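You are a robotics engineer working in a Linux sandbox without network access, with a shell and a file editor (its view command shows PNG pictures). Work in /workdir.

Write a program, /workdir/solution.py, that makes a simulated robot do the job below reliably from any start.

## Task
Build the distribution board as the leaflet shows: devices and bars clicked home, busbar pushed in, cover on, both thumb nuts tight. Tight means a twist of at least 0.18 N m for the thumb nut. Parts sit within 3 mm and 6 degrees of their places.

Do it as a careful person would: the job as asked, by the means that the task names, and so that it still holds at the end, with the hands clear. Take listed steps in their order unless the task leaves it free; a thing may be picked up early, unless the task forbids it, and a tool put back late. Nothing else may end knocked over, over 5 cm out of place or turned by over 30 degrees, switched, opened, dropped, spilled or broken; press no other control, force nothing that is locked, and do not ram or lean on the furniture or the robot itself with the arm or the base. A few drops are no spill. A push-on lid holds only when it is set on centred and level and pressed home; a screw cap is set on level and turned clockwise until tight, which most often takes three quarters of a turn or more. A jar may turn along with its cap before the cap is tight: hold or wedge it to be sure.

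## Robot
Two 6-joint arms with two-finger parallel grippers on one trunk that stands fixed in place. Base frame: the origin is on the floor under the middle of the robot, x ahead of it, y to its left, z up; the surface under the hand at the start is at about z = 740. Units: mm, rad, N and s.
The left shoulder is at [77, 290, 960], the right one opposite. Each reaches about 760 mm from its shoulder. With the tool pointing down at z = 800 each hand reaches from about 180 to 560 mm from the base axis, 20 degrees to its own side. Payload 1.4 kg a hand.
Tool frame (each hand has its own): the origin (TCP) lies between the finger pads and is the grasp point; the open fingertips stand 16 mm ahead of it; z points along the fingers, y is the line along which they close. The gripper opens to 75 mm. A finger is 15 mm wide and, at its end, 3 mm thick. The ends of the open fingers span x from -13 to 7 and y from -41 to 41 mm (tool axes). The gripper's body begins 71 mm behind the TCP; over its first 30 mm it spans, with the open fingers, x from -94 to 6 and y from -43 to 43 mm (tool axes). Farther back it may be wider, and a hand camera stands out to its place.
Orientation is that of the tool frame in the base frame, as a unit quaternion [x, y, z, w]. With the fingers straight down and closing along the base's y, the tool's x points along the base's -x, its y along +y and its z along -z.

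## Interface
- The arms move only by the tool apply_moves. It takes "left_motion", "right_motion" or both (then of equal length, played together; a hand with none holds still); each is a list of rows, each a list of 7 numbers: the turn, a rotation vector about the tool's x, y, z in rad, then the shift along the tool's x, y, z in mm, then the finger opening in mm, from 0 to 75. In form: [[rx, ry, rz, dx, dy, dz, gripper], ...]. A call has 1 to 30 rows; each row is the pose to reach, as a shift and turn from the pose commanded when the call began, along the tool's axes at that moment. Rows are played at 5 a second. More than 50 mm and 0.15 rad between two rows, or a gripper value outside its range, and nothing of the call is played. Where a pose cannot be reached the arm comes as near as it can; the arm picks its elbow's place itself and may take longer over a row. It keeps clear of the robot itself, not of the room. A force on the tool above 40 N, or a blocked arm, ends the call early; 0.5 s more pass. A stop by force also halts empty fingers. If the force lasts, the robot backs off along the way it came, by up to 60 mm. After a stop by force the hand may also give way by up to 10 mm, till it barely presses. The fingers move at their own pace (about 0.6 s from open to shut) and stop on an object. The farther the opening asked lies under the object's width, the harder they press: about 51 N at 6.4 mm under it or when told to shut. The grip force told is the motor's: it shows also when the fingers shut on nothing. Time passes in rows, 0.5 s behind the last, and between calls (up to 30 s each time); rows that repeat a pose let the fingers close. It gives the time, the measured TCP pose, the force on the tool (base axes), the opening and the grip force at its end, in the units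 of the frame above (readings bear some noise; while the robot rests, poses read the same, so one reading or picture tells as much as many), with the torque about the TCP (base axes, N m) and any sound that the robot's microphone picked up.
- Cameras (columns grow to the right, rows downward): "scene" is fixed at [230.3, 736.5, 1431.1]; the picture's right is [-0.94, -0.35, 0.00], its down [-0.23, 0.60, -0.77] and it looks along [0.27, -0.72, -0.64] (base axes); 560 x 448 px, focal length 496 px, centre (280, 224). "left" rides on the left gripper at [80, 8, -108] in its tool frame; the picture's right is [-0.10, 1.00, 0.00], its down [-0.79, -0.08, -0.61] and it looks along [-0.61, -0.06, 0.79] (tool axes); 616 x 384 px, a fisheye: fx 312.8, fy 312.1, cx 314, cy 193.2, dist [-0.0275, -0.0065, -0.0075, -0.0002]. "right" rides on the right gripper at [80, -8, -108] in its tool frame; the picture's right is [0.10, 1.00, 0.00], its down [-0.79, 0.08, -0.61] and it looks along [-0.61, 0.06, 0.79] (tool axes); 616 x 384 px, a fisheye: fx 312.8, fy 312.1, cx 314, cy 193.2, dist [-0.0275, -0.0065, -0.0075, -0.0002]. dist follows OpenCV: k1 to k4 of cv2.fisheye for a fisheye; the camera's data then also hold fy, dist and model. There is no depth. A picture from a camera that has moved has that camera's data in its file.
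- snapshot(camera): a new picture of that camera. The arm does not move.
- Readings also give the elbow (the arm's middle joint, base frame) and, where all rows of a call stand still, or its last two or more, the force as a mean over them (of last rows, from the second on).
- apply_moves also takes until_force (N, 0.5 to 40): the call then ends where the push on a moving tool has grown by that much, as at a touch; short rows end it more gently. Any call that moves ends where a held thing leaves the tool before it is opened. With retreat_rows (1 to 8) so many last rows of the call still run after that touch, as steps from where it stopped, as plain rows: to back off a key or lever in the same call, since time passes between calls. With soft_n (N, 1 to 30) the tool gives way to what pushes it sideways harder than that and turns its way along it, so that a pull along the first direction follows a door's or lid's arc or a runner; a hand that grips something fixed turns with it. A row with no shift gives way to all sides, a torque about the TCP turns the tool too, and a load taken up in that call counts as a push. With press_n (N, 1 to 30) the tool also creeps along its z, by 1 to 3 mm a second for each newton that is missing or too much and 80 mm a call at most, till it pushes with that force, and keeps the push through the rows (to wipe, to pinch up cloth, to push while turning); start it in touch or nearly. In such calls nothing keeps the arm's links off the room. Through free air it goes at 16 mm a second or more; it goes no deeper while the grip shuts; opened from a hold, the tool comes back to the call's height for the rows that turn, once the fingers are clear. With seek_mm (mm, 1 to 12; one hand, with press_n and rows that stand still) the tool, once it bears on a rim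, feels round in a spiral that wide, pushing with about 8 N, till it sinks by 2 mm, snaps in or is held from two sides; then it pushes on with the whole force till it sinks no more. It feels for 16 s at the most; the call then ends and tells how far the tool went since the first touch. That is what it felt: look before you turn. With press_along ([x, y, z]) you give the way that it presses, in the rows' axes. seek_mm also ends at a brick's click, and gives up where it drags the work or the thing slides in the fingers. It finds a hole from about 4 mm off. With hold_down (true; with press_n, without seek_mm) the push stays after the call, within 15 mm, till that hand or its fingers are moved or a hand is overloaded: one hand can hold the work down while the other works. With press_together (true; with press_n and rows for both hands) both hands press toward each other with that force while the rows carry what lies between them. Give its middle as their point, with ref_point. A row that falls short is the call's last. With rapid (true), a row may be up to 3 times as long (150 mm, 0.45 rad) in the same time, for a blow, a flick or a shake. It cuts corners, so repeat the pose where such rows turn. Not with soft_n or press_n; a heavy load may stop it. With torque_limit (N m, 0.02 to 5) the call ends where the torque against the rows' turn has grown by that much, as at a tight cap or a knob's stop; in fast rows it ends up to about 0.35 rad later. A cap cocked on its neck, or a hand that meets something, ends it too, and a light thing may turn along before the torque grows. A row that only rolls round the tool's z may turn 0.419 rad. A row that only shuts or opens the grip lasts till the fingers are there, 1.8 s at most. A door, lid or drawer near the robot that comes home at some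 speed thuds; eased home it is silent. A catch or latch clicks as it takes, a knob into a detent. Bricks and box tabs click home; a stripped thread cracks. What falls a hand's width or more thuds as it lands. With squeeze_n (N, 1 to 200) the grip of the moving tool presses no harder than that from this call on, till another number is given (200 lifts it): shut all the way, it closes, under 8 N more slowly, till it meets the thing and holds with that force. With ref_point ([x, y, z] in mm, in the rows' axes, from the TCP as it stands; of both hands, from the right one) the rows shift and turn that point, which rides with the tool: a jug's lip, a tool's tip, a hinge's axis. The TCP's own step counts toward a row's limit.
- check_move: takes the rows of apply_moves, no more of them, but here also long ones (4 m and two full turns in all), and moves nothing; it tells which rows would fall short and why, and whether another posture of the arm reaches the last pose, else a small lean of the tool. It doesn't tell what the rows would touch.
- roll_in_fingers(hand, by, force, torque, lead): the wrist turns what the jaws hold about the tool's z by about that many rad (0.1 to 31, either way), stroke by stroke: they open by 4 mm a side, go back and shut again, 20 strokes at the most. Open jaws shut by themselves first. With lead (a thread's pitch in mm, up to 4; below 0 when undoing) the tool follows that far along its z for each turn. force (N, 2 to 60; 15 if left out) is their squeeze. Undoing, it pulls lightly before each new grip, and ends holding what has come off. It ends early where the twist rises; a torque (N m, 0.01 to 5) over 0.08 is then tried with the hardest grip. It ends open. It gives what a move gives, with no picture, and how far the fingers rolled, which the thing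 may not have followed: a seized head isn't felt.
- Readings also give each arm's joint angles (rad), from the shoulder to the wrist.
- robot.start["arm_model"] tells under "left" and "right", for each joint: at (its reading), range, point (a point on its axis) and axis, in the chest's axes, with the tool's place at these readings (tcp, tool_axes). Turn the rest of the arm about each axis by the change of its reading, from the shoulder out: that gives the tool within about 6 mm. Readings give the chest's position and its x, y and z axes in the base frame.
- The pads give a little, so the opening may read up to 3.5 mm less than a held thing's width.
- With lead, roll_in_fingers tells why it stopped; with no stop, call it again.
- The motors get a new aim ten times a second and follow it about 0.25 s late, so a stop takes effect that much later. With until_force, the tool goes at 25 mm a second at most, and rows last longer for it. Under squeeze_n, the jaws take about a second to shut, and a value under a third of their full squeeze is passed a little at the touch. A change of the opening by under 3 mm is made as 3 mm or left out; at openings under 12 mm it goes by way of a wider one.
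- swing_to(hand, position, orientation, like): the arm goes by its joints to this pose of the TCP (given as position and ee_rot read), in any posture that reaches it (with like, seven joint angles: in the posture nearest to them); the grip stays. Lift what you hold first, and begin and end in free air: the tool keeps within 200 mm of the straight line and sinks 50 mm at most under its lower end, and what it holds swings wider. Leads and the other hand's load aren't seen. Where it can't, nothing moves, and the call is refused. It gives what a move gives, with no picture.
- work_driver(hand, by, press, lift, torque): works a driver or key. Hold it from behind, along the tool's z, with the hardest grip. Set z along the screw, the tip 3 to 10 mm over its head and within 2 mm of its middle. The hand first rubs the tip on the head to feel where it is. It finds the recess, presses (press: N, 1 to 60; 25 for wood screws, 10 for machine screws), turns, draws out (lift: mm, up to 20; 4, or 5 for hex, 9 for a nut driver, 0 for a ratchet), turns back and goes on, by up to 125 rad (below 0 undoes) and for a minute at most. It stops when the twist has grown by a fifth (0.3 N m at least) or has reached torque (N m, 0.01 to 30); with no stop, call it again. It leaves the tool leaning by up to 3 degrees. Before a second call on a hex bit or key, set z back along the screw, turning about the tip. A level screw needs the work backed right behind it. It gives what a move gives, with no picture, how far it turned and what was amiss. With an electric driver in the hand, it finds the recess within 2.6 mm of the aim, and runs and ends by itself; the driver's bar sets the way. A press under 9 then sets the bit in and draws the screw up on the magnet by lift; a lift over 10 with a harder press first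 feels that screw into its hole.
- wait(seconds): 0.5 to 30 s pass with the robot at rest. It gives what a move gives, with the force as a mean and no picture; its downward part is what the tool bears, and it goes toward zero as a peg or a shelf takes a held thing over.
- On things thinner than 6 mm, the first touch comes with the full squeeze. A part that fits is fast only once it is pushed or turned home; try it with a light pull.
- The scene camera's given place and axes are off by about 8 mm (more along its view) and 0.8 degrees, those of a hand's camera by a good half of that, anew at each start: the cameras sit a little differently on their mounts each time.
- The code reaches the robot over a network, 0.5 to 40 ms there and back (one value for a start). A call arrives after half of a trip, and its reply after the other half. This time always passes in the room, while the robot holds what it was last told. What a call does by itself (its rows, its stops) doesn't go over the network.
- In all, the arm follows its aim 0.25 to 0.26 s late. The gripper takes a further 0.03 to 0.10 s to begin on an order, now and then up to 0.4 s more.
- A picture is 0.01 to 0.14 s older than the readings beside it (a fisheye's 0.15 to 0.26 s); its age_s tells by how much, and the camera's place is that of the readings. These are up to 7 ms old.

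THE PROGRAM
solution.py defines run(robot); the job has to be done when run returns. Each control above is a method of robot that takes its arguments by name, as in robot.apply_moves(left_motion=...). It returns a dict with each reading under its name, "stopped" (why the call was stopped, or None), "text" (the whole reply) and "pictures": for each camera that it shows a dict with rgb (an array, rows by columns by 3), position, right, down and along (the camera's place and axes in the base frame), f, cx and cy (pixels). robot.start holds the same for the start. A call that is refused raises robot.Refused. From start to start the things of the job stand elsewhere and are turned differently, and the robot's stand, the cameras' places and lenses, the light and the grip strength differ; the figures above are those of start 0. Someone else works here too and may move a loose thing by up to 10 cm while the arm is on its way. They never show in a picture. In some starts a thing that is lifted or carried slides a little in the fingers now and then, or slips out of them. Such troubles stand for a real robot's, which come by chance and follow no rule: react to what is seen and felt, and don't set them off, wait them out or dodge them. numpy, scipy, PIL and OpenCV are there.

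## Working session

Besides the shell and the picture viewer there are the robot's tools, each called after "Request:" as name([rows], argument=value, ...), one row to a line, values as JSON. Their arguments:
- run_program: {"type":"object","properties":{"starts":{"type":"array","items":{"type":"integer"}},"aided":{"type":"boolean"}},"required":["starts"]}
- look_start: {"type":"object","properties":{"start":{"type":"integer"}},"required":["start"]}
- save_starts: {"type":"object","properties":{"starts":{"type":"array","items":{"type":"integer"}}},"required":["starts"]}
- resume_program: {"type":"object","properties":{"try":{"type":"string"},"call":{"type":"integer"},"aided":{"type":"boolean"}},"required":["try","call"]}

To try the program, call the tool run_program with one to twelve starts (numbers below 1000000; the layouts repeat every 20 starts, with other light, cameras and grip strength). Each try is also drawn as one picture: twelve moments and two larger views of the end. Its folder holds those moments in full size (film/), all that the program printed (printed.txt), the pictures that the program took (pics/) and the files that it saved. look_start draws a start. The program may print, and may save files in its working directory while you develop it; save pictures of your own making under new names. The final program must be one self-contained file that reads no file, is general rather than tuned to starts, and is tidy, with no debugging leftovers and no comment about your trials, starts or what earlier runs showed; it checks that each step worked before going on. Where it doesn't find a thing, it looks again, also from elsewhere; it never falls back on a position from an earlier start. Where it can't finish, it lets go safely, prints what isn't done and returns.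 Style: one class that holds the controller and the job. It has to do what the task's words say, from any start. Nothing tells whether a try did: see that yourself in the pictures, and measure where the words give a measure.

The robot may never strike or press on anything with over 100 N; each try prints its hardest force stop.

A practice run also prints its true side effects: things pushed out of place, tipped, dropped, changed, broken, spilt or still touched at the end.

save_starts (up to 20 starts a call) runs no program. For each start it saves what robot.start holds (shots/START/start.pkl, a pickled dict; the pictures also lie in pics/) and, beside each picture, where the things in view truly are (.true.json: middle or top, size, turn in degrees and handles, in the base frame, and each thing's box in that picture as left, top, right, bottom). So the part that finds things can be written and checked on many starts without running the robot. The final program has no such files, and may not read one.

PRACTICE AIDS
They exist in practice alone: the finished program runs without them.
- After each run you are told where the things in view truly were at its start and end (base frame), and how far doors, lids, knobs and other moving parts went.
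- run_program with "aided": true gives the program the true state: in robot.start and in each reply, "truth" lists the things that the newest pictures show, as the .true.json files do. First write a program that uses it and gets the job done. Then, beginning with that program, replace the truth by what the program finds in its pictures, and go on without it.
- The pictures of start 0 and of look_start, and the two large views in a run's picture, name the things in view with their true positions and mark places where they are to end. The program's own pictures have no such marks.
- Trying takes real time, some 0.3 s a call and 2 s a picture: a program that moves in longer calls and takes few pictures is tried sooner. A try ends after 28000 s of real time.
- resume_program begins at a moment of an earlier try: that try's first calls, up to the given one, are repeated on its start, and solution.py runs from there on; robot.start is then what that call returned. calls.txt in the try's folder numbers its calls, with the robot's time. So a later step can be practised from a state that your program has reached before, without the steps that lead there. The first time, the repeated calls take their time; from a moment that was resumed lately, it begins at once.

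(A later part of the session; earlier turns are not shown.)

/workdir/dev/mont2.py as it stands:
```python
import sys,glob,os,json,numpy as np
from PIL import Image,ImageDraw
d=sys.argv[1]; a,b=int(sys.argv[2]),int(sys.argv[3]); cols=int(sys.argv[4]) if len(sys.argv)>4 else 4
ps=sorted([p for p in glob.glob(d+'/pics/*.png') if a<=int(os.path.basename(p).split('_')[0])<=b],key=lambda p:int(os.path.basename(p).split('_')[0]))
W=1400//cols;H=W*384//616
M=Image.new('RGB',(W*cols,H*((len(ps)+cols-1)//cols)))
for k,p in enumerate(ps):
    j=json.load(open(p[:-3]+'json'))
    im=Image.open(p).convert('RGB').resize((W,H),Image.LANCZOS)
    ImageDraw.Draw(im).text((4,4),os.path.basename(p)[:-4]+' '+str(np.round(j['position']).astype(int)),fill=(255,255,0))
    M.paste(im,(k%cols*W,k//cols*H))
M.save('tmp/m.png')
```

View /workdir/tmp/m.png

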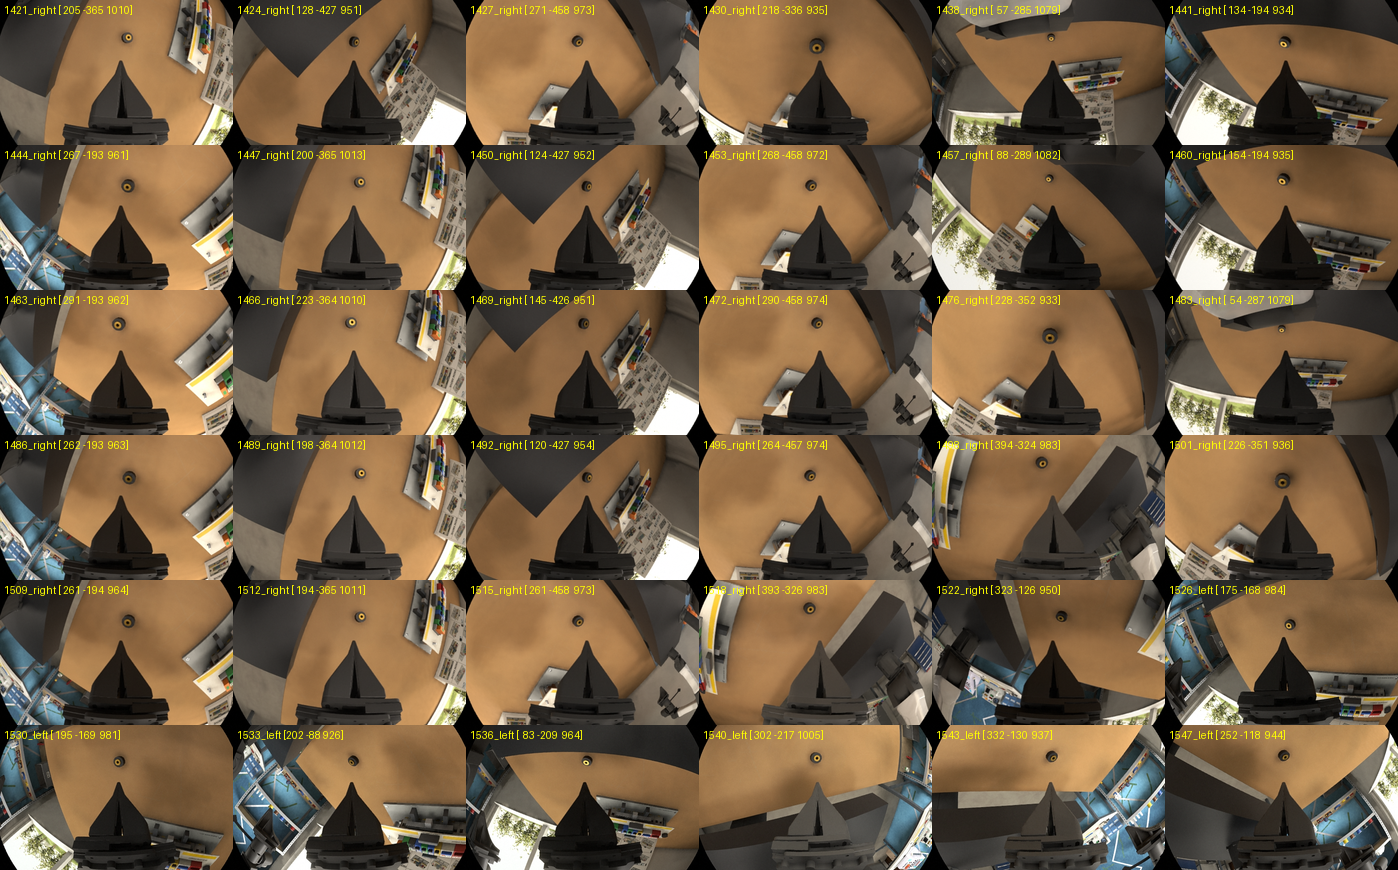

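```bash
cd /workdir && cat src/n_find.py src/f_hunt.py; ls runs/055_start412/pics/*.png | awk -F/ '{print $NF}' | sort -n | tail -64 | head -28 | sed 's/.png//' | tr '\n' ' '; python - <<'E'
import glob,os
ps=sorted(int(os.path.basename(p).split('_')[0]) for p in glob.glob('/workdir/runs/055_start412/pics/*.png'))
os.system('python dev/mont2.py runs/055_start412 %d %d 6'%(ps[-60],ps[-37]))
E
```

```text
    # ---- finding the parts

    def missing(self):
        """The sorts of the parts that are still needed and whose places are not known."""
        sorts = [sort for sort, _ in LEAFLET[len(self.mounted):]]
        for part in self.loose + [arm.held for arm in self.arms if arm.held]:
            sorts.remove(part.sort)
        return sorts

    def needed(self):
        """The loose parts that would do for the leaflet's next step."""
        return [part for part in self.loose if part.sort is LEAFLET[len(self.mounted)][0]]

    def lose(self, part):
        self.loose = [other for other in self.loose if other is not part]
        self.lost.append(part)
        self.unsure = True

    def readiest_arms(self):
        return sorted(self.arms, key=lambda arm: arm.parked)

    def survey(self, arm, variant=0):
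        """Takes pictures of an arm's half of the table from all sides; each variant does so from other places."""
        for x, y, heading, lean in STATIONS:
            tool = (shift(x, y * arm.side, TABLE_TOP + 200) @ turn(Z, heading * arm.side + (0, 35, -35)[variant])
                    @ turn(Y, lean) @ DOWN)
            if self.travel(arm, motor_angles(arm.chain, arm.errors, tool), 0):
                yield self.snap(arm)

    def circle(self, arms, spot, count, nearness=1.0):
        """Takes some pictures of a spot on the table from several sides."""
        target = np.array([*spot[:2], TABLE_TOP + PLATE])
        headings = [(arm, unit((target - arm.chain.foot) * (1, 1, 0))) for arm in arms]
        views = (self.look_at(arm, target, x * outward + y * arm.side * np.cross(Z, outward) - Z, nearness * distance)
                 for arm, outward in headings for x, y, distance in LOOKS)
        return itertools.islice(filter(None, views), count)

    def confirm(self, part):
        """Looks at the places where a part's mark may be, till it is clear which way round the part lies."""
        marks = [part.pose @ flip @ part.sort.mark.pose for flip in part.sort.mark.flips] if part.sort.mark else []
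        for swing, mark in itertools.product((0, 50, -50), marks):
            margin = identify(part, [part.sort], self.things(without=part))
            self.log("confirm", part.sort.name, margin)  # dev
            if margin > 0.45:
                break
            direction = carry(turn(Z, swing), -mark[:3, 2]) - Z
            for arm in self.readiest_arms() if mark[2, 2] > -0.5 else ():
                view = self.look_at(arm, mark[:3, 3], direction, 220)
                if view:
                    part.sights.append((view, self.refit(part, view).pose))
                    break

    def search(self, views, places):
        """Checks the known parts that some views show, and looks for the missing ones: those that rest on the table
        wherever the views reach, and those that lie any other way near some poses."""
        for view in views:
            view.camera = true_pose(view.arm.chain, view.arm.errors, view.angles) @ view.arm.mount
        maps = np.array([paint_maps(views, layer) for layer in range(12)])
        if self.outline is None:
            self.outline, self.leaflet = table_outline(maps), (LEAFLET_STAND, find_leaflet(maps))
        for part in self.loose:
            shown = len(views_of(views, middle_of(part), 3)) == 3
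            if shown and credit(examine(part, views, self.things(without=part))) < 0.33:
                self.log("GONE", part.sort.name, middle_of(part))  # dev
                self.lose(part)
        count = len(self.loose)
        self.loose += detect(views, maps, self.outline, self.missing(), [self.leaflet] + self.things())
        for place in places:
            if self.missing() and len(views_of(views, place[:3, 3] * (1, 1, 0) + TABLE_TOP * Z, 3)) == 3:
                fallen = detect_fallen(views, self.missing(), place, [self.leaflet] + self.things(), self.outline)
                self.log("HUNT", place[:3, 3], fallen is not None)  # dev
                self.loose += [fallen] if fallen else []
        self.lost = [part for part in self.lost if part.sort in self.missing()]
        self.unsure = bool(self.missing())
        for part in self.loose[count:]:
            self.confirm(part)
            part.sights, part.cleared = [], False
            self.log("FOUND", part.sort.name, middle_of(part), part.pose[2, :3], part.edges, part.colours)  # dev

    def look_closer(self, views, visited):
        """While parts are missing, adds pictures of places where something unknown seems to lie, and searches there."""
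        for _ in range(3):
            spots = odd_spots(views, [self.leaflet] + self.things(), self.outline) if self.missing() else ()
            spot = next((spot for spot in spots if all(np.linalg.norm(spot - other) > 40 for other in visited)), None)
            if spot is None:
                break
            self.log("ODD", spot)  # dev
            visited.append(spot)
            views += self.circle(sorted(self.arms, key=lambda arm: -arm.side * spot[1]), spot, 5, 0.8)
            self.search(views, [shift(*spot)])

    def find_board(self, arm):
        """Looks for the board till enough views show it to calibrate an arm; gives these views, or none at all."""
        views = []
        for spot in BOARD_SPOTS:
            spot = self.board[:2, 3] if any(other.sightings for other in self.arms) else spot
            views += [view for view in self.circle([arm], spot, 6 + 2 * len(views)) if self.sight_board(view, spot)]
            if len(views) >= 4:
                return views
        return []

    def look_round(self):
        """Calibrates both arms on the board, and finds the parts; tells whether the board was found."""
        views = []
        for arm in self.arms:
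            self.park(arm)
        for arm in self.arms:
            self.find_mount(arm)
            sightings = self.find_board(arm)
            if not sightings:
                return False
            views += [*sightings, *self.survey(arm)]
        self.log("SURVEYED")  # dev
        self.search(views, [])
        self.look_closer(views, [])
        return True

    def find_missing(self):
        """Looks for a lost part, first where it was and then all over; one that is needed now is sought the longest."""
        views, visited, arms = [], [], self.readiest_arms()
        rounds = [self.circle(arms, middle_of(part), 6, 0.8) for part in self.lost[-1:]]
        rounds += [itertools.chain(self.circle([arm], self.board[:3, 3], 4), self.survey(arm, variant))
                   for variant in range(3) for arm in arms]
        for number, pictures in enumerate(rounds):
            if self.unsure and number < 3 or not self.needed():
                self.log("SEARCH", number, [sort.name for sort in self.missing()])  # dev
                views += pictures
                if views:
                    self.search(views, [part.pose @ shift(*part.sort.middle) for part in reversed(self.lost)])
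                    self.look_closer(views, visited)
        self.unsure = False
# ---------------------------------------------------------------- finding a part that fell and may lie any way

DICE = np.random.default_rng(0)


def skin(form, count=120):
    """Spots spread evenly over the outside of a shape, about its middle, with their normals and paints."""
    areas = (form.half.prod(1)[:, None] / form.half).ravel()
    index, axis = np.divmod(DICE.choice(len(areas), 6 * count, p=areas / areas.sum()), 3)
    local = DICE.uniform(-1, 1, (len(index), 3))
    outward = np.sign(local) * np.eye(3)[axis]
    local = np.where(outward, outward, local) * form.half[index]
    points, normals = (np.einsum("nij,nj->ni", form.axes[index], vectors) for vectors in (local, outward))
    points += form.centre[index]
    outside = np.flatnonzero(gaps(form, points + 0.05 * normals).min(1) > 0)[:count]
    return Record(points=np.float32(points[outside] - (form.low + form.high) / 2), normals=np.float32(normals[outside]),
                  paints=form.paint[index[outside]])


def surprises(view, known, outline):
    """At every other pixel: the range of the known things, how much better than they each paint explains the colour,
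    and where the table should be bare. The leaflet and what lies beyond the table may look any way."""
    tone = tones(view.smooth[::2, ::2])
    directions = rays(view.lens, np.stack(np.indices(tone.shape[:2])[::-1], -1).reshape(-1, 2) * 2)
    scene = known + [(TABLE, np.eye(4))]
    reach, paint, _, owner = cast_scene([(form, inverse(view.camera) @ pose) for form, pose in scene], directions)
    painted = np.array([form is not LEAFLET_STAND for form, _ in scene] + [False])
    modelled = (painted[owner] & view.clear[::2, ::2].ravel()
                & (within(outline, carry(view.camera, directions * np.minimum(reach, 2 * FAR)[:, None])) > 5))
    reach, paint, modelled = (values.reshape(tone.shape[:2]) for values in (reach, paint, modelled))
    chances = np.array([likelihood(tone, k, SHADE, MIXED, FULL) for k in range(len(PAINTS))])
    expected = np.max([np.maximum(chance, likelihood(tone, k, DIM)) * ndimage.maximum_filter(paint == k, 3)
                       for k, chance in enumerate(chances)], 0)
    return Record(view=view, tone=tone, reach=reach, bare=ndimage.minimum_filter(modelled & (paint == 0), 9),
                  gains=np.float32(np.log((chances + 2) / (expected + 2)) * modelled))


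def odd_spots(views, known, outline):
    """Places where the table should be bare, but where the views agree on sharp edges; the clearest first."""
    votes, count = np.zeros(GRID.shape[:2]), np.ones(GRID.shape[:2])
    for picture in (surprises(view, known, outline) for view in views):
        change = np.linalg.norm(ndimage.morphological_gradient(picture.tone, (3, 3, 1)), axis=-1)
        sharp = picture.bare & (change > 0.35 + np.median(change))
        pixels, shown = covers(picture.view, GRID + LAYER * Z)
        votes += shown * sample(np.float32(ndimage.maximum_filter(sharp, 5)), pixels / 2)
        count += shown * sample(np.float32(picture.bare), pixels / 2)
    oddness = ndimage.gaussian_filter(np.minimum(votes / count, 1), 2)
    while oddness.max() > 0.45:
        spot = GRID[least(-oddness)]
        yield spot
        oddness[np.linalg.norm(GRID - spot, axis=-1) < 70] = 0


def hunt(pictures, sort, last, known):
    """Likely poses of a part that lies on or among known things, from a pose near which its middle may be."""
    spots, corner = skin(sort.form), np.array([*last[:2, 3] - 300, TABLE_TOP])
    floor = heights(known, corner + 2 * np.indices((300, 300, 1)).reshape(3, -1).T).reshape(300, 300)
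    floor = TABLE_TOP + ndimage.minimum_filter(floor, 3)

    def merits(poses):
        """Lets poses of the part's middle down till they touch, and tells how well they explain the views.
        Flat poses are likelier, and so are near ones."""
        turns = np.float32(poses[:, :3, :3].transpose(0, 2, 1))
        points, normals = spots.points @ turns + np.float32(poses[:, None, :3, 3]), spots.normals @ turns
        cells = np.clip((points - corner) // 2, 0, 299).astype(int)
        rise = (floor[cells[..., 0], cells[..., 1]] - points[..., 2]).max(1)
        poses[:, 2, 3] += rise
        points[..., 2] += rise[:, None]
        total = 0
        for picture in pictures:
            camera = np.float32(picture.view.camera)
            sight = points - camera[:3, 3]
            reach = np.linalg.norm(sight, axis=-1)
            pixels = np.round(project(picture.view.lens, sight @ camera[:3, :3]) / 2).astype(int)
            row, column = (np.clip(pixels[..., 1 - k], 0, picture.reach.shape[k] - 1) for k in (0, 1))
            facing = np.maximum(-dot(normals, sight), 0) / reach * (reach < picture.reach[row, column] + 8)
            total += (facing * picture.gains[spots.paints, row, column]).mean(1)
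        distances = np.linalg.norm(poses[:, :2, 3] - last[:2, 3], axis=1)
        return total / len(pictures) + 0.2 * (poses[:, 2, :3] ** 6).max(1) - distances / 1000

    def scattered(poses, count, millimetres, radians):
        poses = np.repeat(poses, count, 0)
        steps = DICE.normal(size=(len(poses), 5)) * (np.arange(len(poses)) % count > 0)[:, None]
        poses[:, :2, 3] += millimetres * steps[:, :2]
        poses[:, :3, :3] = Rotation.from_rotvec(radians * steps[:, 2:]).as_matrix() @ poses[:, :3, :3]
        return poses

    def best(poses, count):
        return poses[merits(poses).argsort()[::-1][:count]]

    poses = best(np.vstack([scattered(last[None], 4000, millimetres, 3) for millimetres in (30, 90)]), 100)
    for millimetres in (15, 8):
        poses = best(scattered(poses, 40, millimetres, 3), 100)
    flat = np.array([frame((turn(Z, yaw) @ side)[:3, :3], last[:3, 3])
                     for yaw in range(0, 360, 6) for side in (UPRIGHT, UPSIDE_DOWN, *ON_SIDE, *ON_END)])
    poses = np.vstack([poses[:30], best(scattered(last[None], 2000, 20, 0.25), 6),
                       best(scattered(flat, 30, 25, 0.03), 10)])
    for scale in 0.78 ** np.arange(12):
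        families = scattered(poses, 60, 7 * scale, 0.45 * scale)
        poses = families[merits(families).reshape(-1, 60).argmax(1) + 60 * np.arange(len(poses))]
    poses, chosen = best(poses, len(poses)), []
    level = np.array([frame(stance[:3, :3], poses[0, :3, 3]) for stance in sort.stances])
    for pose in np.vstack([best(level, 3), poses]) @ shift(*-sort.middle):
        if not any(np.less(apart(pose @ twin, other), (8, 20)).all() for other in chosen for twin in sort.twins):
            chosen.append(pose)
    return chosen[:10]


def detect_fallen(views, sorts, last, known, outline):
    """A part of one of some sorts that lies, in any pose, near a pose where its middle may be, or None."""
    pictures = [surprises(view, known, outline) for view in views_of(views, last[:3, 3] * (1, 1, 0) + TABLE_TOP * Z, 6)]
    guesses = []
    for sort in distinct(sorts):
        for pose in hunt(pictures, sort, last, known):
            fit = fit_pose(views_of(views, carry(pose, sort.middle), 6), sort.form, pose, (8, 6, 4, 3, 3), known,
                           firmness(shift(*sort.middle), 5, 10))
            guesses.append(examine(Record(sort=sort, pose=fit.pose), views, known))
    SEEN.extend(guesses)  # dev
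    solids = solids_of(known + [(TABLE, np.eye(4))])
    found = max(guesses, key=lambda guess: guess.gain * guess.edges
                * (gaps(solids, carry(guess.pose, guess.sort.form.points[::3])).min() > -4))
    identify(found, SORTS, known)
    if found.sort is BUSBAR and found.pose[2, 2] < 0:  # it looks the same from above and below
        found.pose = found.pose @ shift(z=BUSBAR.form.high[2]) @ turn(Y, 180)
    found = examine(found, views, known)
    return found if credit(found) > CREDIBLE and found.sort in sorts else None
1312_right 1315_right 1318_right 1322_right 1331_right 1334_right 1337_right 1340_right 1343_right 1346_right 1349_right 1358_right 1362_right 1365_right 1368_right 1371_right 1374_right 1377_right 1386_right 1389_right 1392_right 1395_right 1398_right 1401_right 1404_right 1411_right 1414_right 1418_right 
```

View /workdir/tmp/m.png

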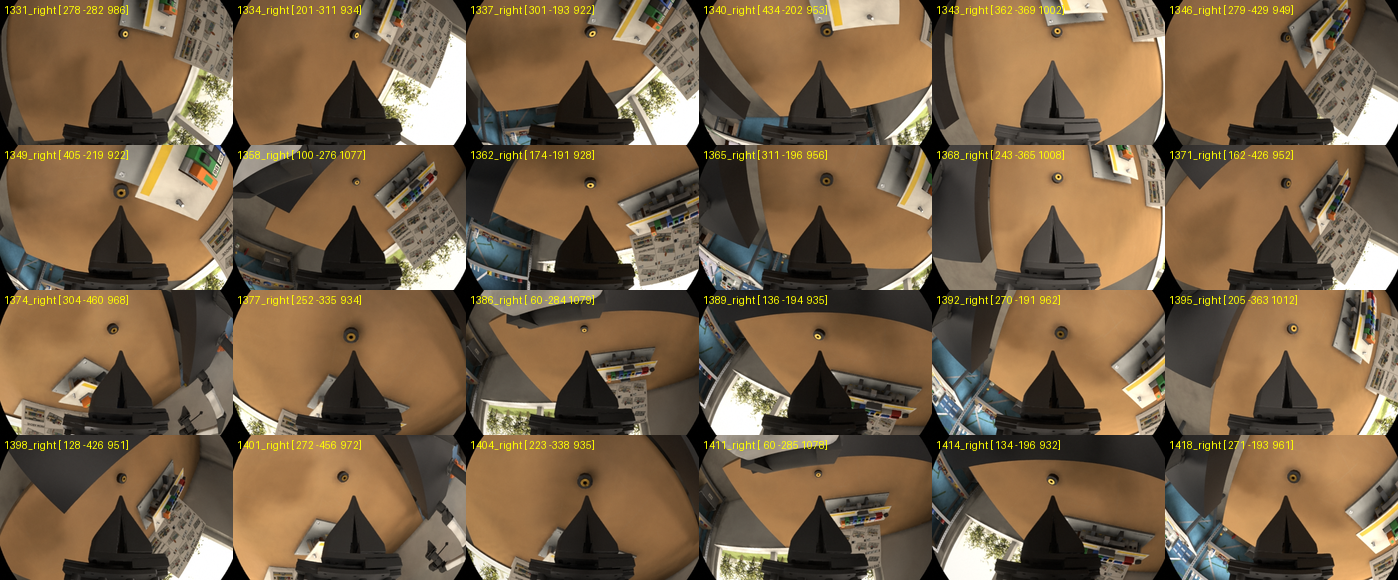

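Request:
save_starts(starts=[412])

```text
shots/412: start.pkl, pics/000_scene.true.json, pics/000_right.true.json, pics/000_left.true.json
```

```bash
cd /workdir && cmp solution.py tmp/final_2025.py && echo same && ls src && wc -l src/* && cat dev/routes.py | head -80
```

```text
same
a_geom.py
b_models.py
c_vision.py
d_arm.py
e_detect.py
f_hunt.py
m_job.py
n_find.py
o_plan.py
p_handle.py
q_nuts.py
r_job.py
z_run.py
   182 src/a_geom.py
   154 src/b_models.py
   254 src/c_vision.py
   245 src/d_arm.py
   310 src/e_detect.py
   126 src/f_hunt.py
   339 src/m_job.py
   131 src/n_find.py
   191 src/o_plan.py
   344 src/p_handle.py
   128 src/q_nuts.py
    81 src/r_job.py
     3 src/z_run.py
  2488 total
# collects the carrying travels of offline walks: python dev/routes.py OUT seeds...
import sys,copy
exec(open('/workdir/dev/walk.py').read().split("if __name__")[0])
REC=[]; _route=BB.route
def route(b,arm,goal,opening):
    r=_route(b,arm,goal,opening)
    if arm.held and r is not None:
        REC.append(dict(side=b.arms.index(arm) if False else int(arm.side>0),start=angles_of(arm.chain,arm.aim),goal=goal,errors=arm.errors,grip=arm.grip,width=arm.width,sort=arm.held.sort.name,
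            board=b.board,leaflet=b.leaflet[1],loose=[(p.sort.name,p.pose) for p in b.loose],mounted=len(b.mounted),seed=SEED,
            top=tool_pose(arm.chain,np.vstack(r[0]))[:,2,3].max()))
    return r
BB.route=route
def real(s):
    rng=np.random.default_rng(s); st=pickle.load(open(f'/workdir/shots/{s%20}/start.pkl','rb')); b=BB(Record(start=st)); b.reading=dict(st)
    c=board_of(s); b.board=shift(*c,748)@turn(Z,-90); b.leaflet=(LEAFLET_STAND,shift(c[0]+LEAF[0],c[1]+LEAF[1],740)); b.unsure=False
    b.outline=np.float32(OUTLINE+c); b.outline[:,0]=np.maximum(b.outline[:,0],150)
    b.loose=[Record(sort=sort,cleared=False,pose=shift(*c)@pose) for sort,pose in POOL[s]]
    b.loose.append(Record(sort=NUT,cleared=False,pose=shift(c[0]+120,c[1]+130,740)))
    for a in b.arms: a.errors=rng.normal(size=len(ERROR_SPREAD))*ERROR_SPREAD*0.8; a.doubt=0.
    return b
if __name__=='__main__':
  for SEED in map(int,sys.argv[2:]):
    b=real(SEED); t=time.time(); OUT.clear()
    for a in b.arms: b.park(a)
    b.build()
    print(SEED,len(b.mounted),'%.0fs'%(time.time()-t),' '.join('%s%d'%(r['sort'][:2],r['top']-740) for r in REC if r['seed']==SEED),flush=True)
    pickle.dump(REC,open(sys.argv[1],'wb'))
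```

```bash
cd /workdir && cat src/o_plan*
```

```text
    # ---- planning how to take a part and where to put it

    def reach_costs(self, arm, tools):
        """The cost of taking up tool poses, of seeing them from before, and of leaving them upward or backward."""
        room = [slack_at(arm, poses) for poses in (tools, shift(z=30) @ tools, tools @ shift(z=-HOVER))]
        eyes = (tools @ (shift(z=-HOVER) @ arm.mount))[..., :3, 3]
        costs = penalty(np.min(room, 0), 0.05, 0.12) + 5 * behind_trunk(eyes, tools[..., :3, 3])
        for other, tool in self.mishaps:
            if other is arm:
                alike = (tools[..., :3, :3] * tool[:3, :3]).sum((-1, -2)) > 2.8
                costs = costs + 5 * alike * (np.linalg.norm(tools[..., :3, 3] - tool[:3, 3], axis=-1) < 50)
        return costs

    def room_cost(self, arm, tool, width, solids, spare=SPARE):
        """The cost of the nearness of other things to the hand and the arm at a grip."""
        balls = np.vstack([finger_balls(width), swept(finger_balls(min(width + spare, 75)))])
        fingers = clearance(solids, carry_balls(tool, balls), 8)
        if fingers < 1:
            return np.inf
        body = self.gap(arm, motor_angles(arm.chain, arm.errors, tool), solids, swept(arm.balls))
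        return penalty(fingers, 1, 2) + penalty(body, 4, 8)

    def holding_cost(self, arm, tool, width, solids):
        return self.reach_costs(arm, tool) + self.room_cost(arm, tool, width, solids)

    def table_cost(self, tool, width):
        """Like room_cost, on a bare table."""
        fingers, body = ((balls[:, :3] @ tool[2, :3] - balls[:, 3]).min() + tool[2, 3] - TABLE_TOP
                         for balls in (finger_balls(width), self.arms[0].balls))
        return penalty(min(fingers, 8), 1, 2) + penalty(min(body, 25), 4, 8)

    def grip_costs(self, sort, pose, solids, skew=0):
        """For each arm and each grip, the cost of holding a part so at a pose."""
        sort.grips = sort.grips or grips_of(sort)
        tools = skewed(pose @ sort.grips.poses, skew)
        costs = np.array([self.reach_costs(arm, tools) for arm in self.arms])
        costs[:, (tools[:, 2, 2] > -0.4) | (np.abs(tools[:, 2, 1]) > 0.75)] = np.inf
        for side, number in np.argwhere(np.isfinite(costs)):
            costs[side, number] += self.room_cost(self.arms[side], tools[number], sort.grips.widths[number], solids)
        return costs

    def seat_costs(self, sort, seat, solids):
        """Like grip_costs, for a part in a seat; the arm should also reach the place where the part waits before it."""
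        costs = self.grip_costs(sort, self.board @ seat, solids)
        tools = self.board @ self.before(sort, seat, sort.entry.lead + 5, 9) @ sort.grips.poses
        return costs + [REGRIP * (slack_at(arm, tools) < 0.04) for arm in self.arms]

    def room_on_table(self, points, part, shunned=()):
        """How far points on the table are from its edge, from all things but a part, and from shunned parts' space."""
        solids = solids_of([self.leaflet, (TRUNK, np.eye(4))] + self.things(without=part))
        points = points * (1, 1, 0) + (TABLE_TOP + 4) * Z
        return np.min([gaps(solids, points).min(1), within(self.outline, points) - 10]
                      + [np.linalg.norm(points - middle_of(other), axis=1) - 100 for other in shunned], 0)

    def free_sites(self, part, shunned):
        """Places and headings on the table that leave room for a part."""
        form = part.sort.form
        radius = np.linalg.norm(form.high - form.low) / 2
        spots = np.array(list(itertools.product(range(280, 620, 20), range(-500, 501, 20), [TABLE_TOP])))
        room = self.room_on_table(spots, part, shunned) - min(radius, 60)
        merit, sites = np.where(room > 12, np.minimum(room, 70) - 0.06 * np.abs(spots[:, 1]), -np.inf), []
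        while np.isfinite(merit.max()) and len(sites) < 500:
            spot = spots[merit.argmax()]
            sites += [site for site in (shift(*spot) @ turn(Z, yaw) for yaw in range(0, 360, 20)) if radius < 60
                      or self.room_on_table(carry(site, form.points[::9] - part.sort.middle), part, shunned).min() > 15]
            merit[np.linalg.norm(spots - spot, axis=1) < 75] = -np.inf
        return np.array(sites)

    def free_places(self, part, shunned):
        """Poses in which a part may be set down, and the rough cost of each grip there."""
        sort, grips, sites = part.sort, part.sort.grips, self.free_sites(part, shunned)
        awry = part.pose[2, 2] < -0.9 or not resting(sort, part.pose)
        places, costs = [], []
        for stance in sort.stances:
            if len(sites) and (awry or stance[2, 2] > 0.9 or stance[2, :3] @ part.pose[2, :3] > 0.9):
                stance = shift(*-carry(stance, sort.middle)[:2]) @ stance
                bare = np.array([self.table_cost(sites[0] @ stance @ pose, width)
                                 for pose, width in zip(grips.poses, grips.widths)])
                axes = (stance @ grips.poses)[:, 2]
                usable = np.isfinite(bare) & (axes[:, 2] < -0.4) & (np.abs(axes[:, 1]) < 0.3)
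                tools = sites[:, None] @ (stance @ grips.poses[usable] @ shift(z=-15))
                places.append(sites @ stance)
                costs.append(np.full((len(sites), 2, len(bare)), np.inf, np.float32))
                for side, arm in enumerate(self.arms):
                    room = slack(arm.chain, angles_of(arm.chain, tools) - arm.errors[:6])
                    costs[-1][:, side, usable] = penalty(room, 0.15, 0.2) + bare[usable]
        return (np.concatenate(places), np.concatenate(costs)) if places else ([], [])

    def plan(self, part, seat, aside=False, shunned=()):
        """The next move that brings a part toward its seat: an arm, a grip and maybe a place to set it down."""
        sort, solids = part.sort, self.obstacles(without=part)
        firsts = [self.grip_costs(sort, part.pose, solids)]
        if firsts[0].min() > 3:
            wide = np.where(sort.grips.widths > 46, np.inf, 0)
            firsts += [self.grip_costs(sort, part.pose, solids, skew) + (skew / 10) ** 2 + wide for skew in SKEWS[1:]]
        first = np.min(firsts, 0) + sort.grips.costs
        grips, twins = sort.grips, [seat @ twin for twin in sort.twins]
        later = self.obstacles(part, self.mounted_before(sort, seat))
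        lasts = np.array([self.seat_costs(sort, twin, later) for twin in twins])
        last = lasts.min(0) + 4 * (1 - grips.poses[:, :3, 2] @ sort.entry.way)
        if sort is NUT:  # long strokes are best, with the wrist near the stud's axis
            stroke = np.isfinite(lasts + np.roll(lasts, 1, 0)).sum(0)
            wrists = grips.poses @ np.r_[self.arms[0].chain.wrist, 1]
            last += 45 / (stroke + 0.1) + np.linalg.norm(wrists[:, :2], axis=1) / 12

        def move(costs, place=None):
            side, number = least(costs)
            return Record(arm=self.arms[side], grip=grips.poses[number], width=grips.widths[number], place=place,
                          seat=twins[lasts[:, side, number].argmin()], cost=costs.min(), taking=first[side, number],
                          skew=SKEWS[np.argmin([costs[side, number] for costs in firsts])])

        direct = move(first + last + (np.inf if aside else 0))
        if direct.cost <= first.min() + last.min() + REGRIP:
            return direct
        places, between = self.free_places(part, shunned)
        checked = set()
        for _ in range(300 if len(places) else 0):
            totals, steps = cheapest_way(first, between, last, grips.costs)
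            if totals.min() >= direct.cost:
                break
            if checked.issuperset(steps):
                return move(totals, places[steps[0][0]])
            for spot, side, number in set(steps) - checked:
                tool = places[spot] @ grips.poses[number]
                exact = self.holding_cost(self.arms[side], tool, grips.widths[number], solids)
                if exact > between[spot, side, number] + 1:
                    alike = (grips.poses[:, :3, :3] * grips.poses[number, :3, :3]).sum((1, 2)) > 2.95
                    between[spot, side, alike] = np.maximum(between[spot, side, alike], exact)
                between[spot, side, number] = exact
            checked.update(steps)
        return direct

    def mounted_before(self, sort, seat):
        """The parts that the board holds when it is a seat's turn."""
        count = [step[1] is seat for step in LEAFLET].index(True)
        return self.mounted + [Record(sort=sort, seat=seat) for sort, seat in LEAFLET[len(self.mounted):count]]

    def in_the_way(self, part):
        """The loose parts that must go for a part to be taken most easily."""
        costs = self.grip_costs(part.sort, part.pose, self.fixed_obstacles()) + part.sort.grips.costs
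        near = [(other, solids_of([(other.sort.form, other.pose)])) for other in self.loose
                if other is not part and np.linalg.norm(middle_of(other) - middle_of(part)) < 280]
        best = Record(cost=np.inf, parts=[])
        for side, number in np.transpose(np.unravel_index(costs.argsort(None), costs.shape)):
            if costs[side, number] >= best.cost:
                break
            tool, width = part.pose @ part.sort.grips.poses[number], part.sort.grips.widths[number]
            parts = [other for other, solids in near if self.room_cost(self.arms[side], tool, width, solids) > 2.5]
            best = cheaper(best, Record(cost=costs[side, number] + 2 * REGRIP * len(parts), parts=parts))
        return best.parts

    def fingertip(self, spots, way, solids):
        """The arm and the tool pose, with its tip at the origin, that press most easily along a way at some spots."""
        tools = np.array([turn(Z, heading) @ turn(Y, lean) @ turn(Z, roll - heading) @ DOWN @ shift(*-TIP)
                          for lean in range(0, 65, 5) for heading in range(0, 360, 15) for roll in range(0, 360, 15)])
        slant = tools[:, :3, 2] @ way
        costs = np.array([np.max([self.reach_costs(arm, shift(*spot) @ tools) for spot in spots], 0)
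                          for arm in self.arms])
        costs += np.where(slant > 0.45, 25 * (1 - slant), np.inf)
        best = Record(cost=np.inf)
        for side, number in np.transpose(np.unravel_index(costs.argsort(None)[:1500], costs.shape)):
            if costs[side, number] >= best.cost - 0.5:
                break
            arm, tool = self.arms[side], tools[number]
            room = max(self.room_cost(arm, shift(*spot - 5 * way) @ tool, 0, solids, spare=0) for spot in spots)
            best = cheaper(best, Record(cost=costs[side, number] + room, arm=arm, tool=tool))
        return best

    def ease_of(self, part, pose, solids):
        """A cost of taking a part at a pose: low if there are several ways, and else shrinking toward the arms."""
        costs = np.sort(self.grip_costs(part.sort, pose, solids) + part.sort.grips.costs, None)[:6]
        distance = min(np.linalg.norm(arm.chain.foot - pose[:3, 3]) for arm in self.arms)
        return np.minimum(costs, 20).mean() + distance / 30

    def plan_drag(self, part):
        """A straight slide after which a part is easier to take, with the fingertip that does it, or None."""
        solids, points = self.obstacles(without=part), carry(part.pose, part.sort.form.points[::3])
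        balls = np.c_[points[:, :2], np.maximum(points[:, 2], points[:, 2].min() + 4), np.zeros(len(points))]
        now, options = self.ease_of(part, part.pose, solids), []
        needed = min(clearance(solids, balls) - 0.5, 3)
        for heading, length in itertools.product(range(0, 360, 20), (30, 60, 100, 140)):
            way = carry(turn(Z, heading), length * X)
            rooms = (clearance(solids, balls + np.r_[way * k / length, 0]) for k in range(5, length + 15, 5))
            if within(self.outline, [middle_of(part) + way])[0] > 50 and all(room > needed for room in rooms):
                options.append((self.ease_of(part, shift(*way) @ part.pose, solids) + length / 60, way))
        spot = top_spot(part.sort.form, part.pose)
        for cost, way in sorted(options, key=lambda option: option[0])[:8]:
            finger = self.fingertip([spot, spot + way / 2, spot + way], -Z, solids) if cost < now else None
            if finger and np.isfinite(finger.cost):
                return Record(arm=finger.arm, tool=shift(*spot) @ finger.tool, way=way)
        return None
```

```bash
cd /workdir && cat src/d_arm*
```

```text
# ---------------------------------------------------------------- the arm
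# Its angles are: heading, shoulder, elbow, wrist pitch, wrist sway and roll.

JOINTS = [0, 1, 3, 4, 5, 6]
STIFFNESS = np.array([80e3, 80e3, 80e3, 10e3, 10e3, 10e3])  # N mm per rad
# How far the readings may be off: joint offsets, sag of shoulder, pitch and sway, the arm's foot, the tool.
ERROR_SPREAD = np.r_[np.radians([1.0, 0.7, 0.7, 4.0, 1.5, 4.0, 0.4, 0.9, 0.7]),
                     4.0, 4.0, 4.0, np.radians([0.5, 0.5, 0.01]), 1.5, 1.5, 2.0, np.radians([0.5, 0.5, 0.5])]


def chain_of(model, chest):
    """The measures and angle limits of an arm from the robot's model of it."""
    point, axis = np.array(model["point"])[JOINTS] + chest, np.array(model["axis"])[JOINTS]
    tool = frame(np.transpose(model["tool_axes"]), model["tcp"] + chest)
    wrist = point[5] + axis[5] * (axis[5] @ (point[4] - point[5]))
    chain = Record(foot=np.r_[point[0, :2], point[1, 2]], lead=np.linalg.norm((point[1] - point[0])[:2]),
                   links=np.linalg.norm(np.diff([*point[1:4], wrist], axis=0), axis=1),
                   wrist=carry(inverse(tool), wrist))
    angles = angles_of(chain, tool)
    nudged = tool_pose(chain, angles + 0.01 * np.eye(6))
    sense = np.sign((untwist(nudged @ inverse(tool))[:, 3:] * axis).sum(1))
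    travel = np.array(model["range"])[JOINTS] - np.array(model["at"])[JOINTS, None]
    chain.limits = np.sort(angles[:, None] + sense[:, None] * travel).T
    return chain


def joint_points(chain, angles):
    """Places of shoulder, elbow, pitch joint and wrist."""
    heading, slopes = angles[..., :1], np.cumsum(angles[..., 1:4], -1)[..., None]
    outward = np.cos(heading) * X + np.sin(heading) * Y
    links = chain.links[:, None] * (np.sin(slopes) * outward[..., None, :] + np.cos(slopes) * Z)
    return np.cumsum(np.concatenate([(chain.foot + chain.lead * outward)[..., None, :], links], -2), -2)


def tool_pose(chain, angles):
    points = joint_points(chain, angles)
    heading, sway, roll = angles[..., :1], angles[..., 4:5], angles[..., 5:]
    side, link = np.cos(heading) * Y - np.sin(heading) * X, unit(points[..., 3, :] - points[..., 2, :])
    back, ahead = np.cross(side, link), np.cos(sway) * link + np.sin(sway) * side
    front = np.cos(roll) * back + np.sin(roll) * np.cross(ahead, back)
    pose = np.zeros(angles.shape[:-1] + (4, 4)) + np.eye(4)
    pose[..., :3, :3] = np.stack([front, np.cross(ahead, front), ahead], -1)
    pose[..., :3, 3] = points[..., 3, :] - pose[..., :3, :3] @ chain.wrist
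    return pose


def angles_of(chain, pose):
    """The inverse of tool_pose; out of reach the arm comes out stretched."""
    wrist = pose[..., :3, :3] @ chain.wrist + pose[..., :3, 3] - chain.foot
    front, ahead = pose[..., :3, 0], pose[..., :3, 2]
    outward = unit(wrist * (1, 1, 0))
    side = np.cross(Z, outward)
    link = unit(ahead - dot(ahead, side)[..., None] * side)
    joint = wrist - chain.links[2] * link
    far, high, (upper, fore) = dot(joint, outward) - chain.lead, joint[..., 2], chain.links[:2]
    elbow = np.arccos(np.clip((far ** 2 + high ** 2 - upper ** 2 - fore ** 2) / (2 * upper * fore), -1, 1))
    shoulder = np.arctan2(far, high) - np.arctan2(fore * np.sin(elbow), upper + fore * np.cos(elbow))
    pitch = np.pi - np.arctan2(dot(link, outward), -link[..., 2]) - shoulder - elbow
    back = np.cross(side, link)
    return np.stack([np.arctan2(outward[..., 1], outward[..., 0]), shoulder, elbow, pitch,
                     np.arcsin(dot(ahead, side)), np.arctan2(dot(front, np.cross(ahead, back)), dot(front, back))], -1)


def slack(chain, angles):
    """Radians to the nearest joint limit; a nearly stretched elbow counts as one."""
    room = np.minimum(angles - chain.limits[0], chain.limits[1] - angles).min(-1)
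    return np.minimum(room, angles[..., 2] - 0.3)


def limited(chain, angles, margin):
    return np.clip(angles, chain.limits[0] + margin, chain.limits[1] - margin)


def joint_errors(errors, angles):
    loads = np.sin([angles[..., 1] - 0.6, angles[..., 1:4].sum(-1), angles[..., 4]])
    return errors[:6] + np.moveaxis(loads, 0, -1) * errors[6:9] @ np.eye(6)[[1, 3, 4]]


def foot_error(chain, errors):
    return shift(*chain.foot) @ twist(errors[9:15]) @ shift(*-chain.foot)


def true_pose(chain, errors, angles):
    """Where the tool really is when the motors read these angles."""
    return foot_error(chain, errors) @ tool_pose(chain, angles + joint_errors(errors, angles)) @ twist(errors[15:])


def motor_angles(chain, errors, pose):
    """The inverse of true_pose."""
    angles = angles_of(chain, inverse(foot_error(chain, errors)) @ pose @ inverse(twist(errors[15:])))
    return angles - joint_errors(errors, angles - joint_errors(errors, angles))


def slack_at(arm, tools):
    return slack(arm.chain, motor_angles(arm.chain, arm.errors, tools))


def aim_beyond(chain, errors, angles, point, force):
    """How far the soft motors must aim beyond some angles for a point of the tool to exert a force."""
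    points = true_pose(chain, errors, angles + 1e-4 * np.eye(7, 6)) @ np.r_[point, 1]
    return (points[:6] - points[6])[:, :3] / 1e-4 @ force / STIFFNESS


def calibrate(arms, board):
    """Fits both arms' errors to their sightings of the board, and returns the board's pose."""
    size = len(ERROR_SPREAD)
    for _ in range(4):
        matrix = np.diag(np.r_[1e-4, 1e-4, 1, np.tile(ERROR_SPREAD ** -2, len(arms))])
        pull = -np.concatenate([np.zeros(3)] + [arm.errors / ERROR_SPREAD ** 2 for arm in arms])
        for number, arm in enumerate(arms):
            if not arm.sightings:
                continue
            angles, seen, whiten = (np.array(column) for column in zip(*arm.sightings))

            def misses(errors, pose):
                steps = untwist(inverse(pose) @ true_pose(arm.chain, errors, angles) @ arm.mount @ seen)
                return (whiten @ steps[..., None])[..., 0]

            miss = misses(arm.errors, board)
            slopes = np.stack([misses(arm.errors, board @ twist(step)) - miss for step in 1e-4 * np.eye(6)[[0, 1, 5]]]
                              + [misses(arm.errors + step, board) - miss for step in 1e-4 * np.eye(size)], -1) / 1e-4
            weighted = slopes / np.sqrt(1 + dot(miss, miss) / 25)[:, None, None]
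            rows = np.r_[0:3, 3 + number * size + np.arange(size)]
            matrix[np.ix_(rows, rows)] += np.einsum("nki,nkj->ij", weighted, slopes)
            pull[rows] -= np.einsum("nki,nk->i", weighted, miss)
        step = np.linalg.solve(matrix, pull)
        board = board @ twist([step[0], step[1], 0, 0, 0, step[2]])
        for arm, change in zip(arms, step[3:].reshape(-1, size)):
            arm.errors = arm.errors + change
    return board


# ---------------------------------------------------------------- keeping clear of things

HOVER = 45.0  # how far the fingers stand back from a grip for the last look
SPARE = 10.0  # how much wider than a part the fingers open


@functools.cache
def finger_balls(opening):
    """Points (x, y, z, 0) on both fingers."""
    depths = np.r_[16:-12:-4.0, -14:-66:-8.0]
    rear, thick = (np.interp(-depths, -FINGER[:, 0], FINGER[:, column]) for column in (1, 2))
    return np.array([(x, side * (opening / 2 + y), z, 0) for side in (-1, 1) for z, r, t in zip(depths, rear, thick)
                     for x in np.linspace(r, FINGER_FRONT, 3 + int(-r / 12)) for y in (0, t)])


def hand_balls(camera):
    """Balls (x, y, z, radius) that cover the gripper's body, its motor and the camera."""
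    body = [(x, y, z, 10) for x in np.linspace(-85, -5, 6) for y in np.linspace(-35, 35, 5) for z in (-73, -88)]
    body += [(x, y, -54, 2) for x in (-91, -74) for y in np.linspace(-48, 48, 9)]
    motor = [(-44, 0, z, 32) for z in (-115, -140)]
    return np.array(body + motor + [(87, camera[1], -117, 19)] + [(x, 0, -118, 10) for x in (0, 20, 40, 60)])


def arm_balls(chain, angles):
    """Balls in the base frame that cover the forearm and the wrist."""
    points = joint_points(chain, angles)
    blend = np.array([[0, 1, 0, 0], [0, 0.7, 0.3, 0], [0, 0.45, 0.55, 0], [0, 0.2, 0.8, 0], [0, 0, 1, 0], [0, 0, 0, 1]])
    side = np.cos(angles[0]) * Y - np.sin(angles[0]) * X
    motor = points[3] + 55 * np.cross(unit(points[3] - points[2]), side)
    return np.c_[np.vstack([blend @ points, motor]), [45, 40, 40, 40, 45, 42, 42]]


def carry_balls(pose, balls):
    return np.c_[carry(pose, balls[:, :3]), balls[:, 3]]


def swept(balls):
    """Balls that ride on the tool, along its way to a grip."""
    return np.vstack([balls - (0, 0, back, 0) for back in (0, HOVER / 2, HOVER)])


def solids_of(items):
    """All the solid boxes of some (shape, pose) pairs."""
    return Record(centre=np.vstack([carry(pose, form.centre[form.solid]) for form, pose in items]),
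                  axes=np.vstack([pose[:3, :3] @ form.axes[form.solid] for form, pose in items]),
                  half=np.vstack([form.half[form.solid] for form, _ in items]))


def clearance(solids, balls, enough=25.0):
    """The least gap between balls and solids, if it is less than enough."""
    low, high = (balls[:, :3] - balls[:, 3:]).min(0), (balls[:, :3] + balls[:, 3:]).max(0)
    extent = (np.abs(solids.axes) @ solids.half[..., None])[..., 0] + enough
    near = ((solids.centre + extent > low) & (solids.centre - extent < high)).all(1)
    if not near.any():
        return enough
    nearby = Record(centre=solids.centre[near], axes=solids.axes[near], half=solids.half[near])
    return min(enough, (gaps(nearby, balls[:, :3]) - balls[:, 3:]).min())


# ---------------------------------------------------------------- ways to hold a part

REGRIP = 6.0  # the cost of setting a part down and taking it anew
PAD = np.array([-1.0, 0, 9])  # the middle of a fingertip's pad
TIP = np.array([1.0, 0, 16])
PAD_POINTS = np.array([(x, 0, z) for z in np.arange(15.0, -12, -2) for x in np.arange(6.0, -26, -2)
                       if x > np.interp(-z, -FINGER[:, 0], FINGER[:, 1])])


def grips_of(sort):
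    """Tool poses in a part's frame that hold it, with their widths and a cost that grows as the pads touch less."""
    grips = []
    own = solids_of([(sort.form, np.eye(4))])
    for axis, width, places in sort.holds:
        ahead = -X if axis[2] else -Z
        square = frame(np.c_[np.cross(axis, ahead), axis, ahead], (0, 0, 0))
        balls = swept(np.vstack([finger_balls(width + SPARE), hand_balls((0, 0, 0))]))
        for place, pitch, flip in itertools.product(places, range(-180, 180, 5), (0, 180)):
            pose = shift(*place) @ turn(axis, pitch) @ square @ turn(Z, flip) @ shift(*-PAD)
            touch = min((gaps(own, carry(pose, PAD_POINTS + side * (width / 2 - 1) * Y)).min(1) < 0).sum()
                        for side in (-1, 1))
            room = clearance(own, carry_balls(pose, balls), SPARE / 2) if touch >= 10 else 0
            if room > 1.5:
                grips.append((pose, width, (25 / touch) ** 2 + (3 / room) ** 3))
    poses, widths, costs = (np.array(column) for column in zip(*grips))
    return Record(poses=poses, widths=widths, costs=costs)


def penalty(room, needed, easy):
    """A cost that is 1 where there is easy room, and endless where there is less than is needed."""
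    return np.where(room > needed, (easy / np.maximum(room, needed)) ** 2, np.inf)


def least(costs):
    return np.unravel_index(costs.argmin(), costs.shape)


def cheaper(*options):
    return min(options, key=lambda option: option.cost)


def cheapest_way(first, between, last, grip_costs):
    """The best way to a seat by one or two places on the table, from the costs of each arm's grips at the start,
    at each place and at the seat. Gives the total for each first grip, and the way's (place, arm, grip) steps."""
    finishing = between + np.float32(last + grip_costs)
    detour = between + (finishing.min((1, 2), keepdims=True) + REGRIP)
    retaking = between + np.float32(np.minimum(last, detour.min(0)) + grip_costs)
    totals = between + np.float32(first) + (retaking.min((1, 2), keepdims=True) + REGRIP)
    chosen = least(totals)
    side, number = least(retaking[chosen[0]])
    steps, further = [chosen, (chosen[0], side, number)], detour[:, side, number].argmin()
    if detour[further, side, number] < last[side, number]:
        steps += [(further, side, number), (further, *least(finishing[further]))]
    return totals[chosen[0]], steps
```

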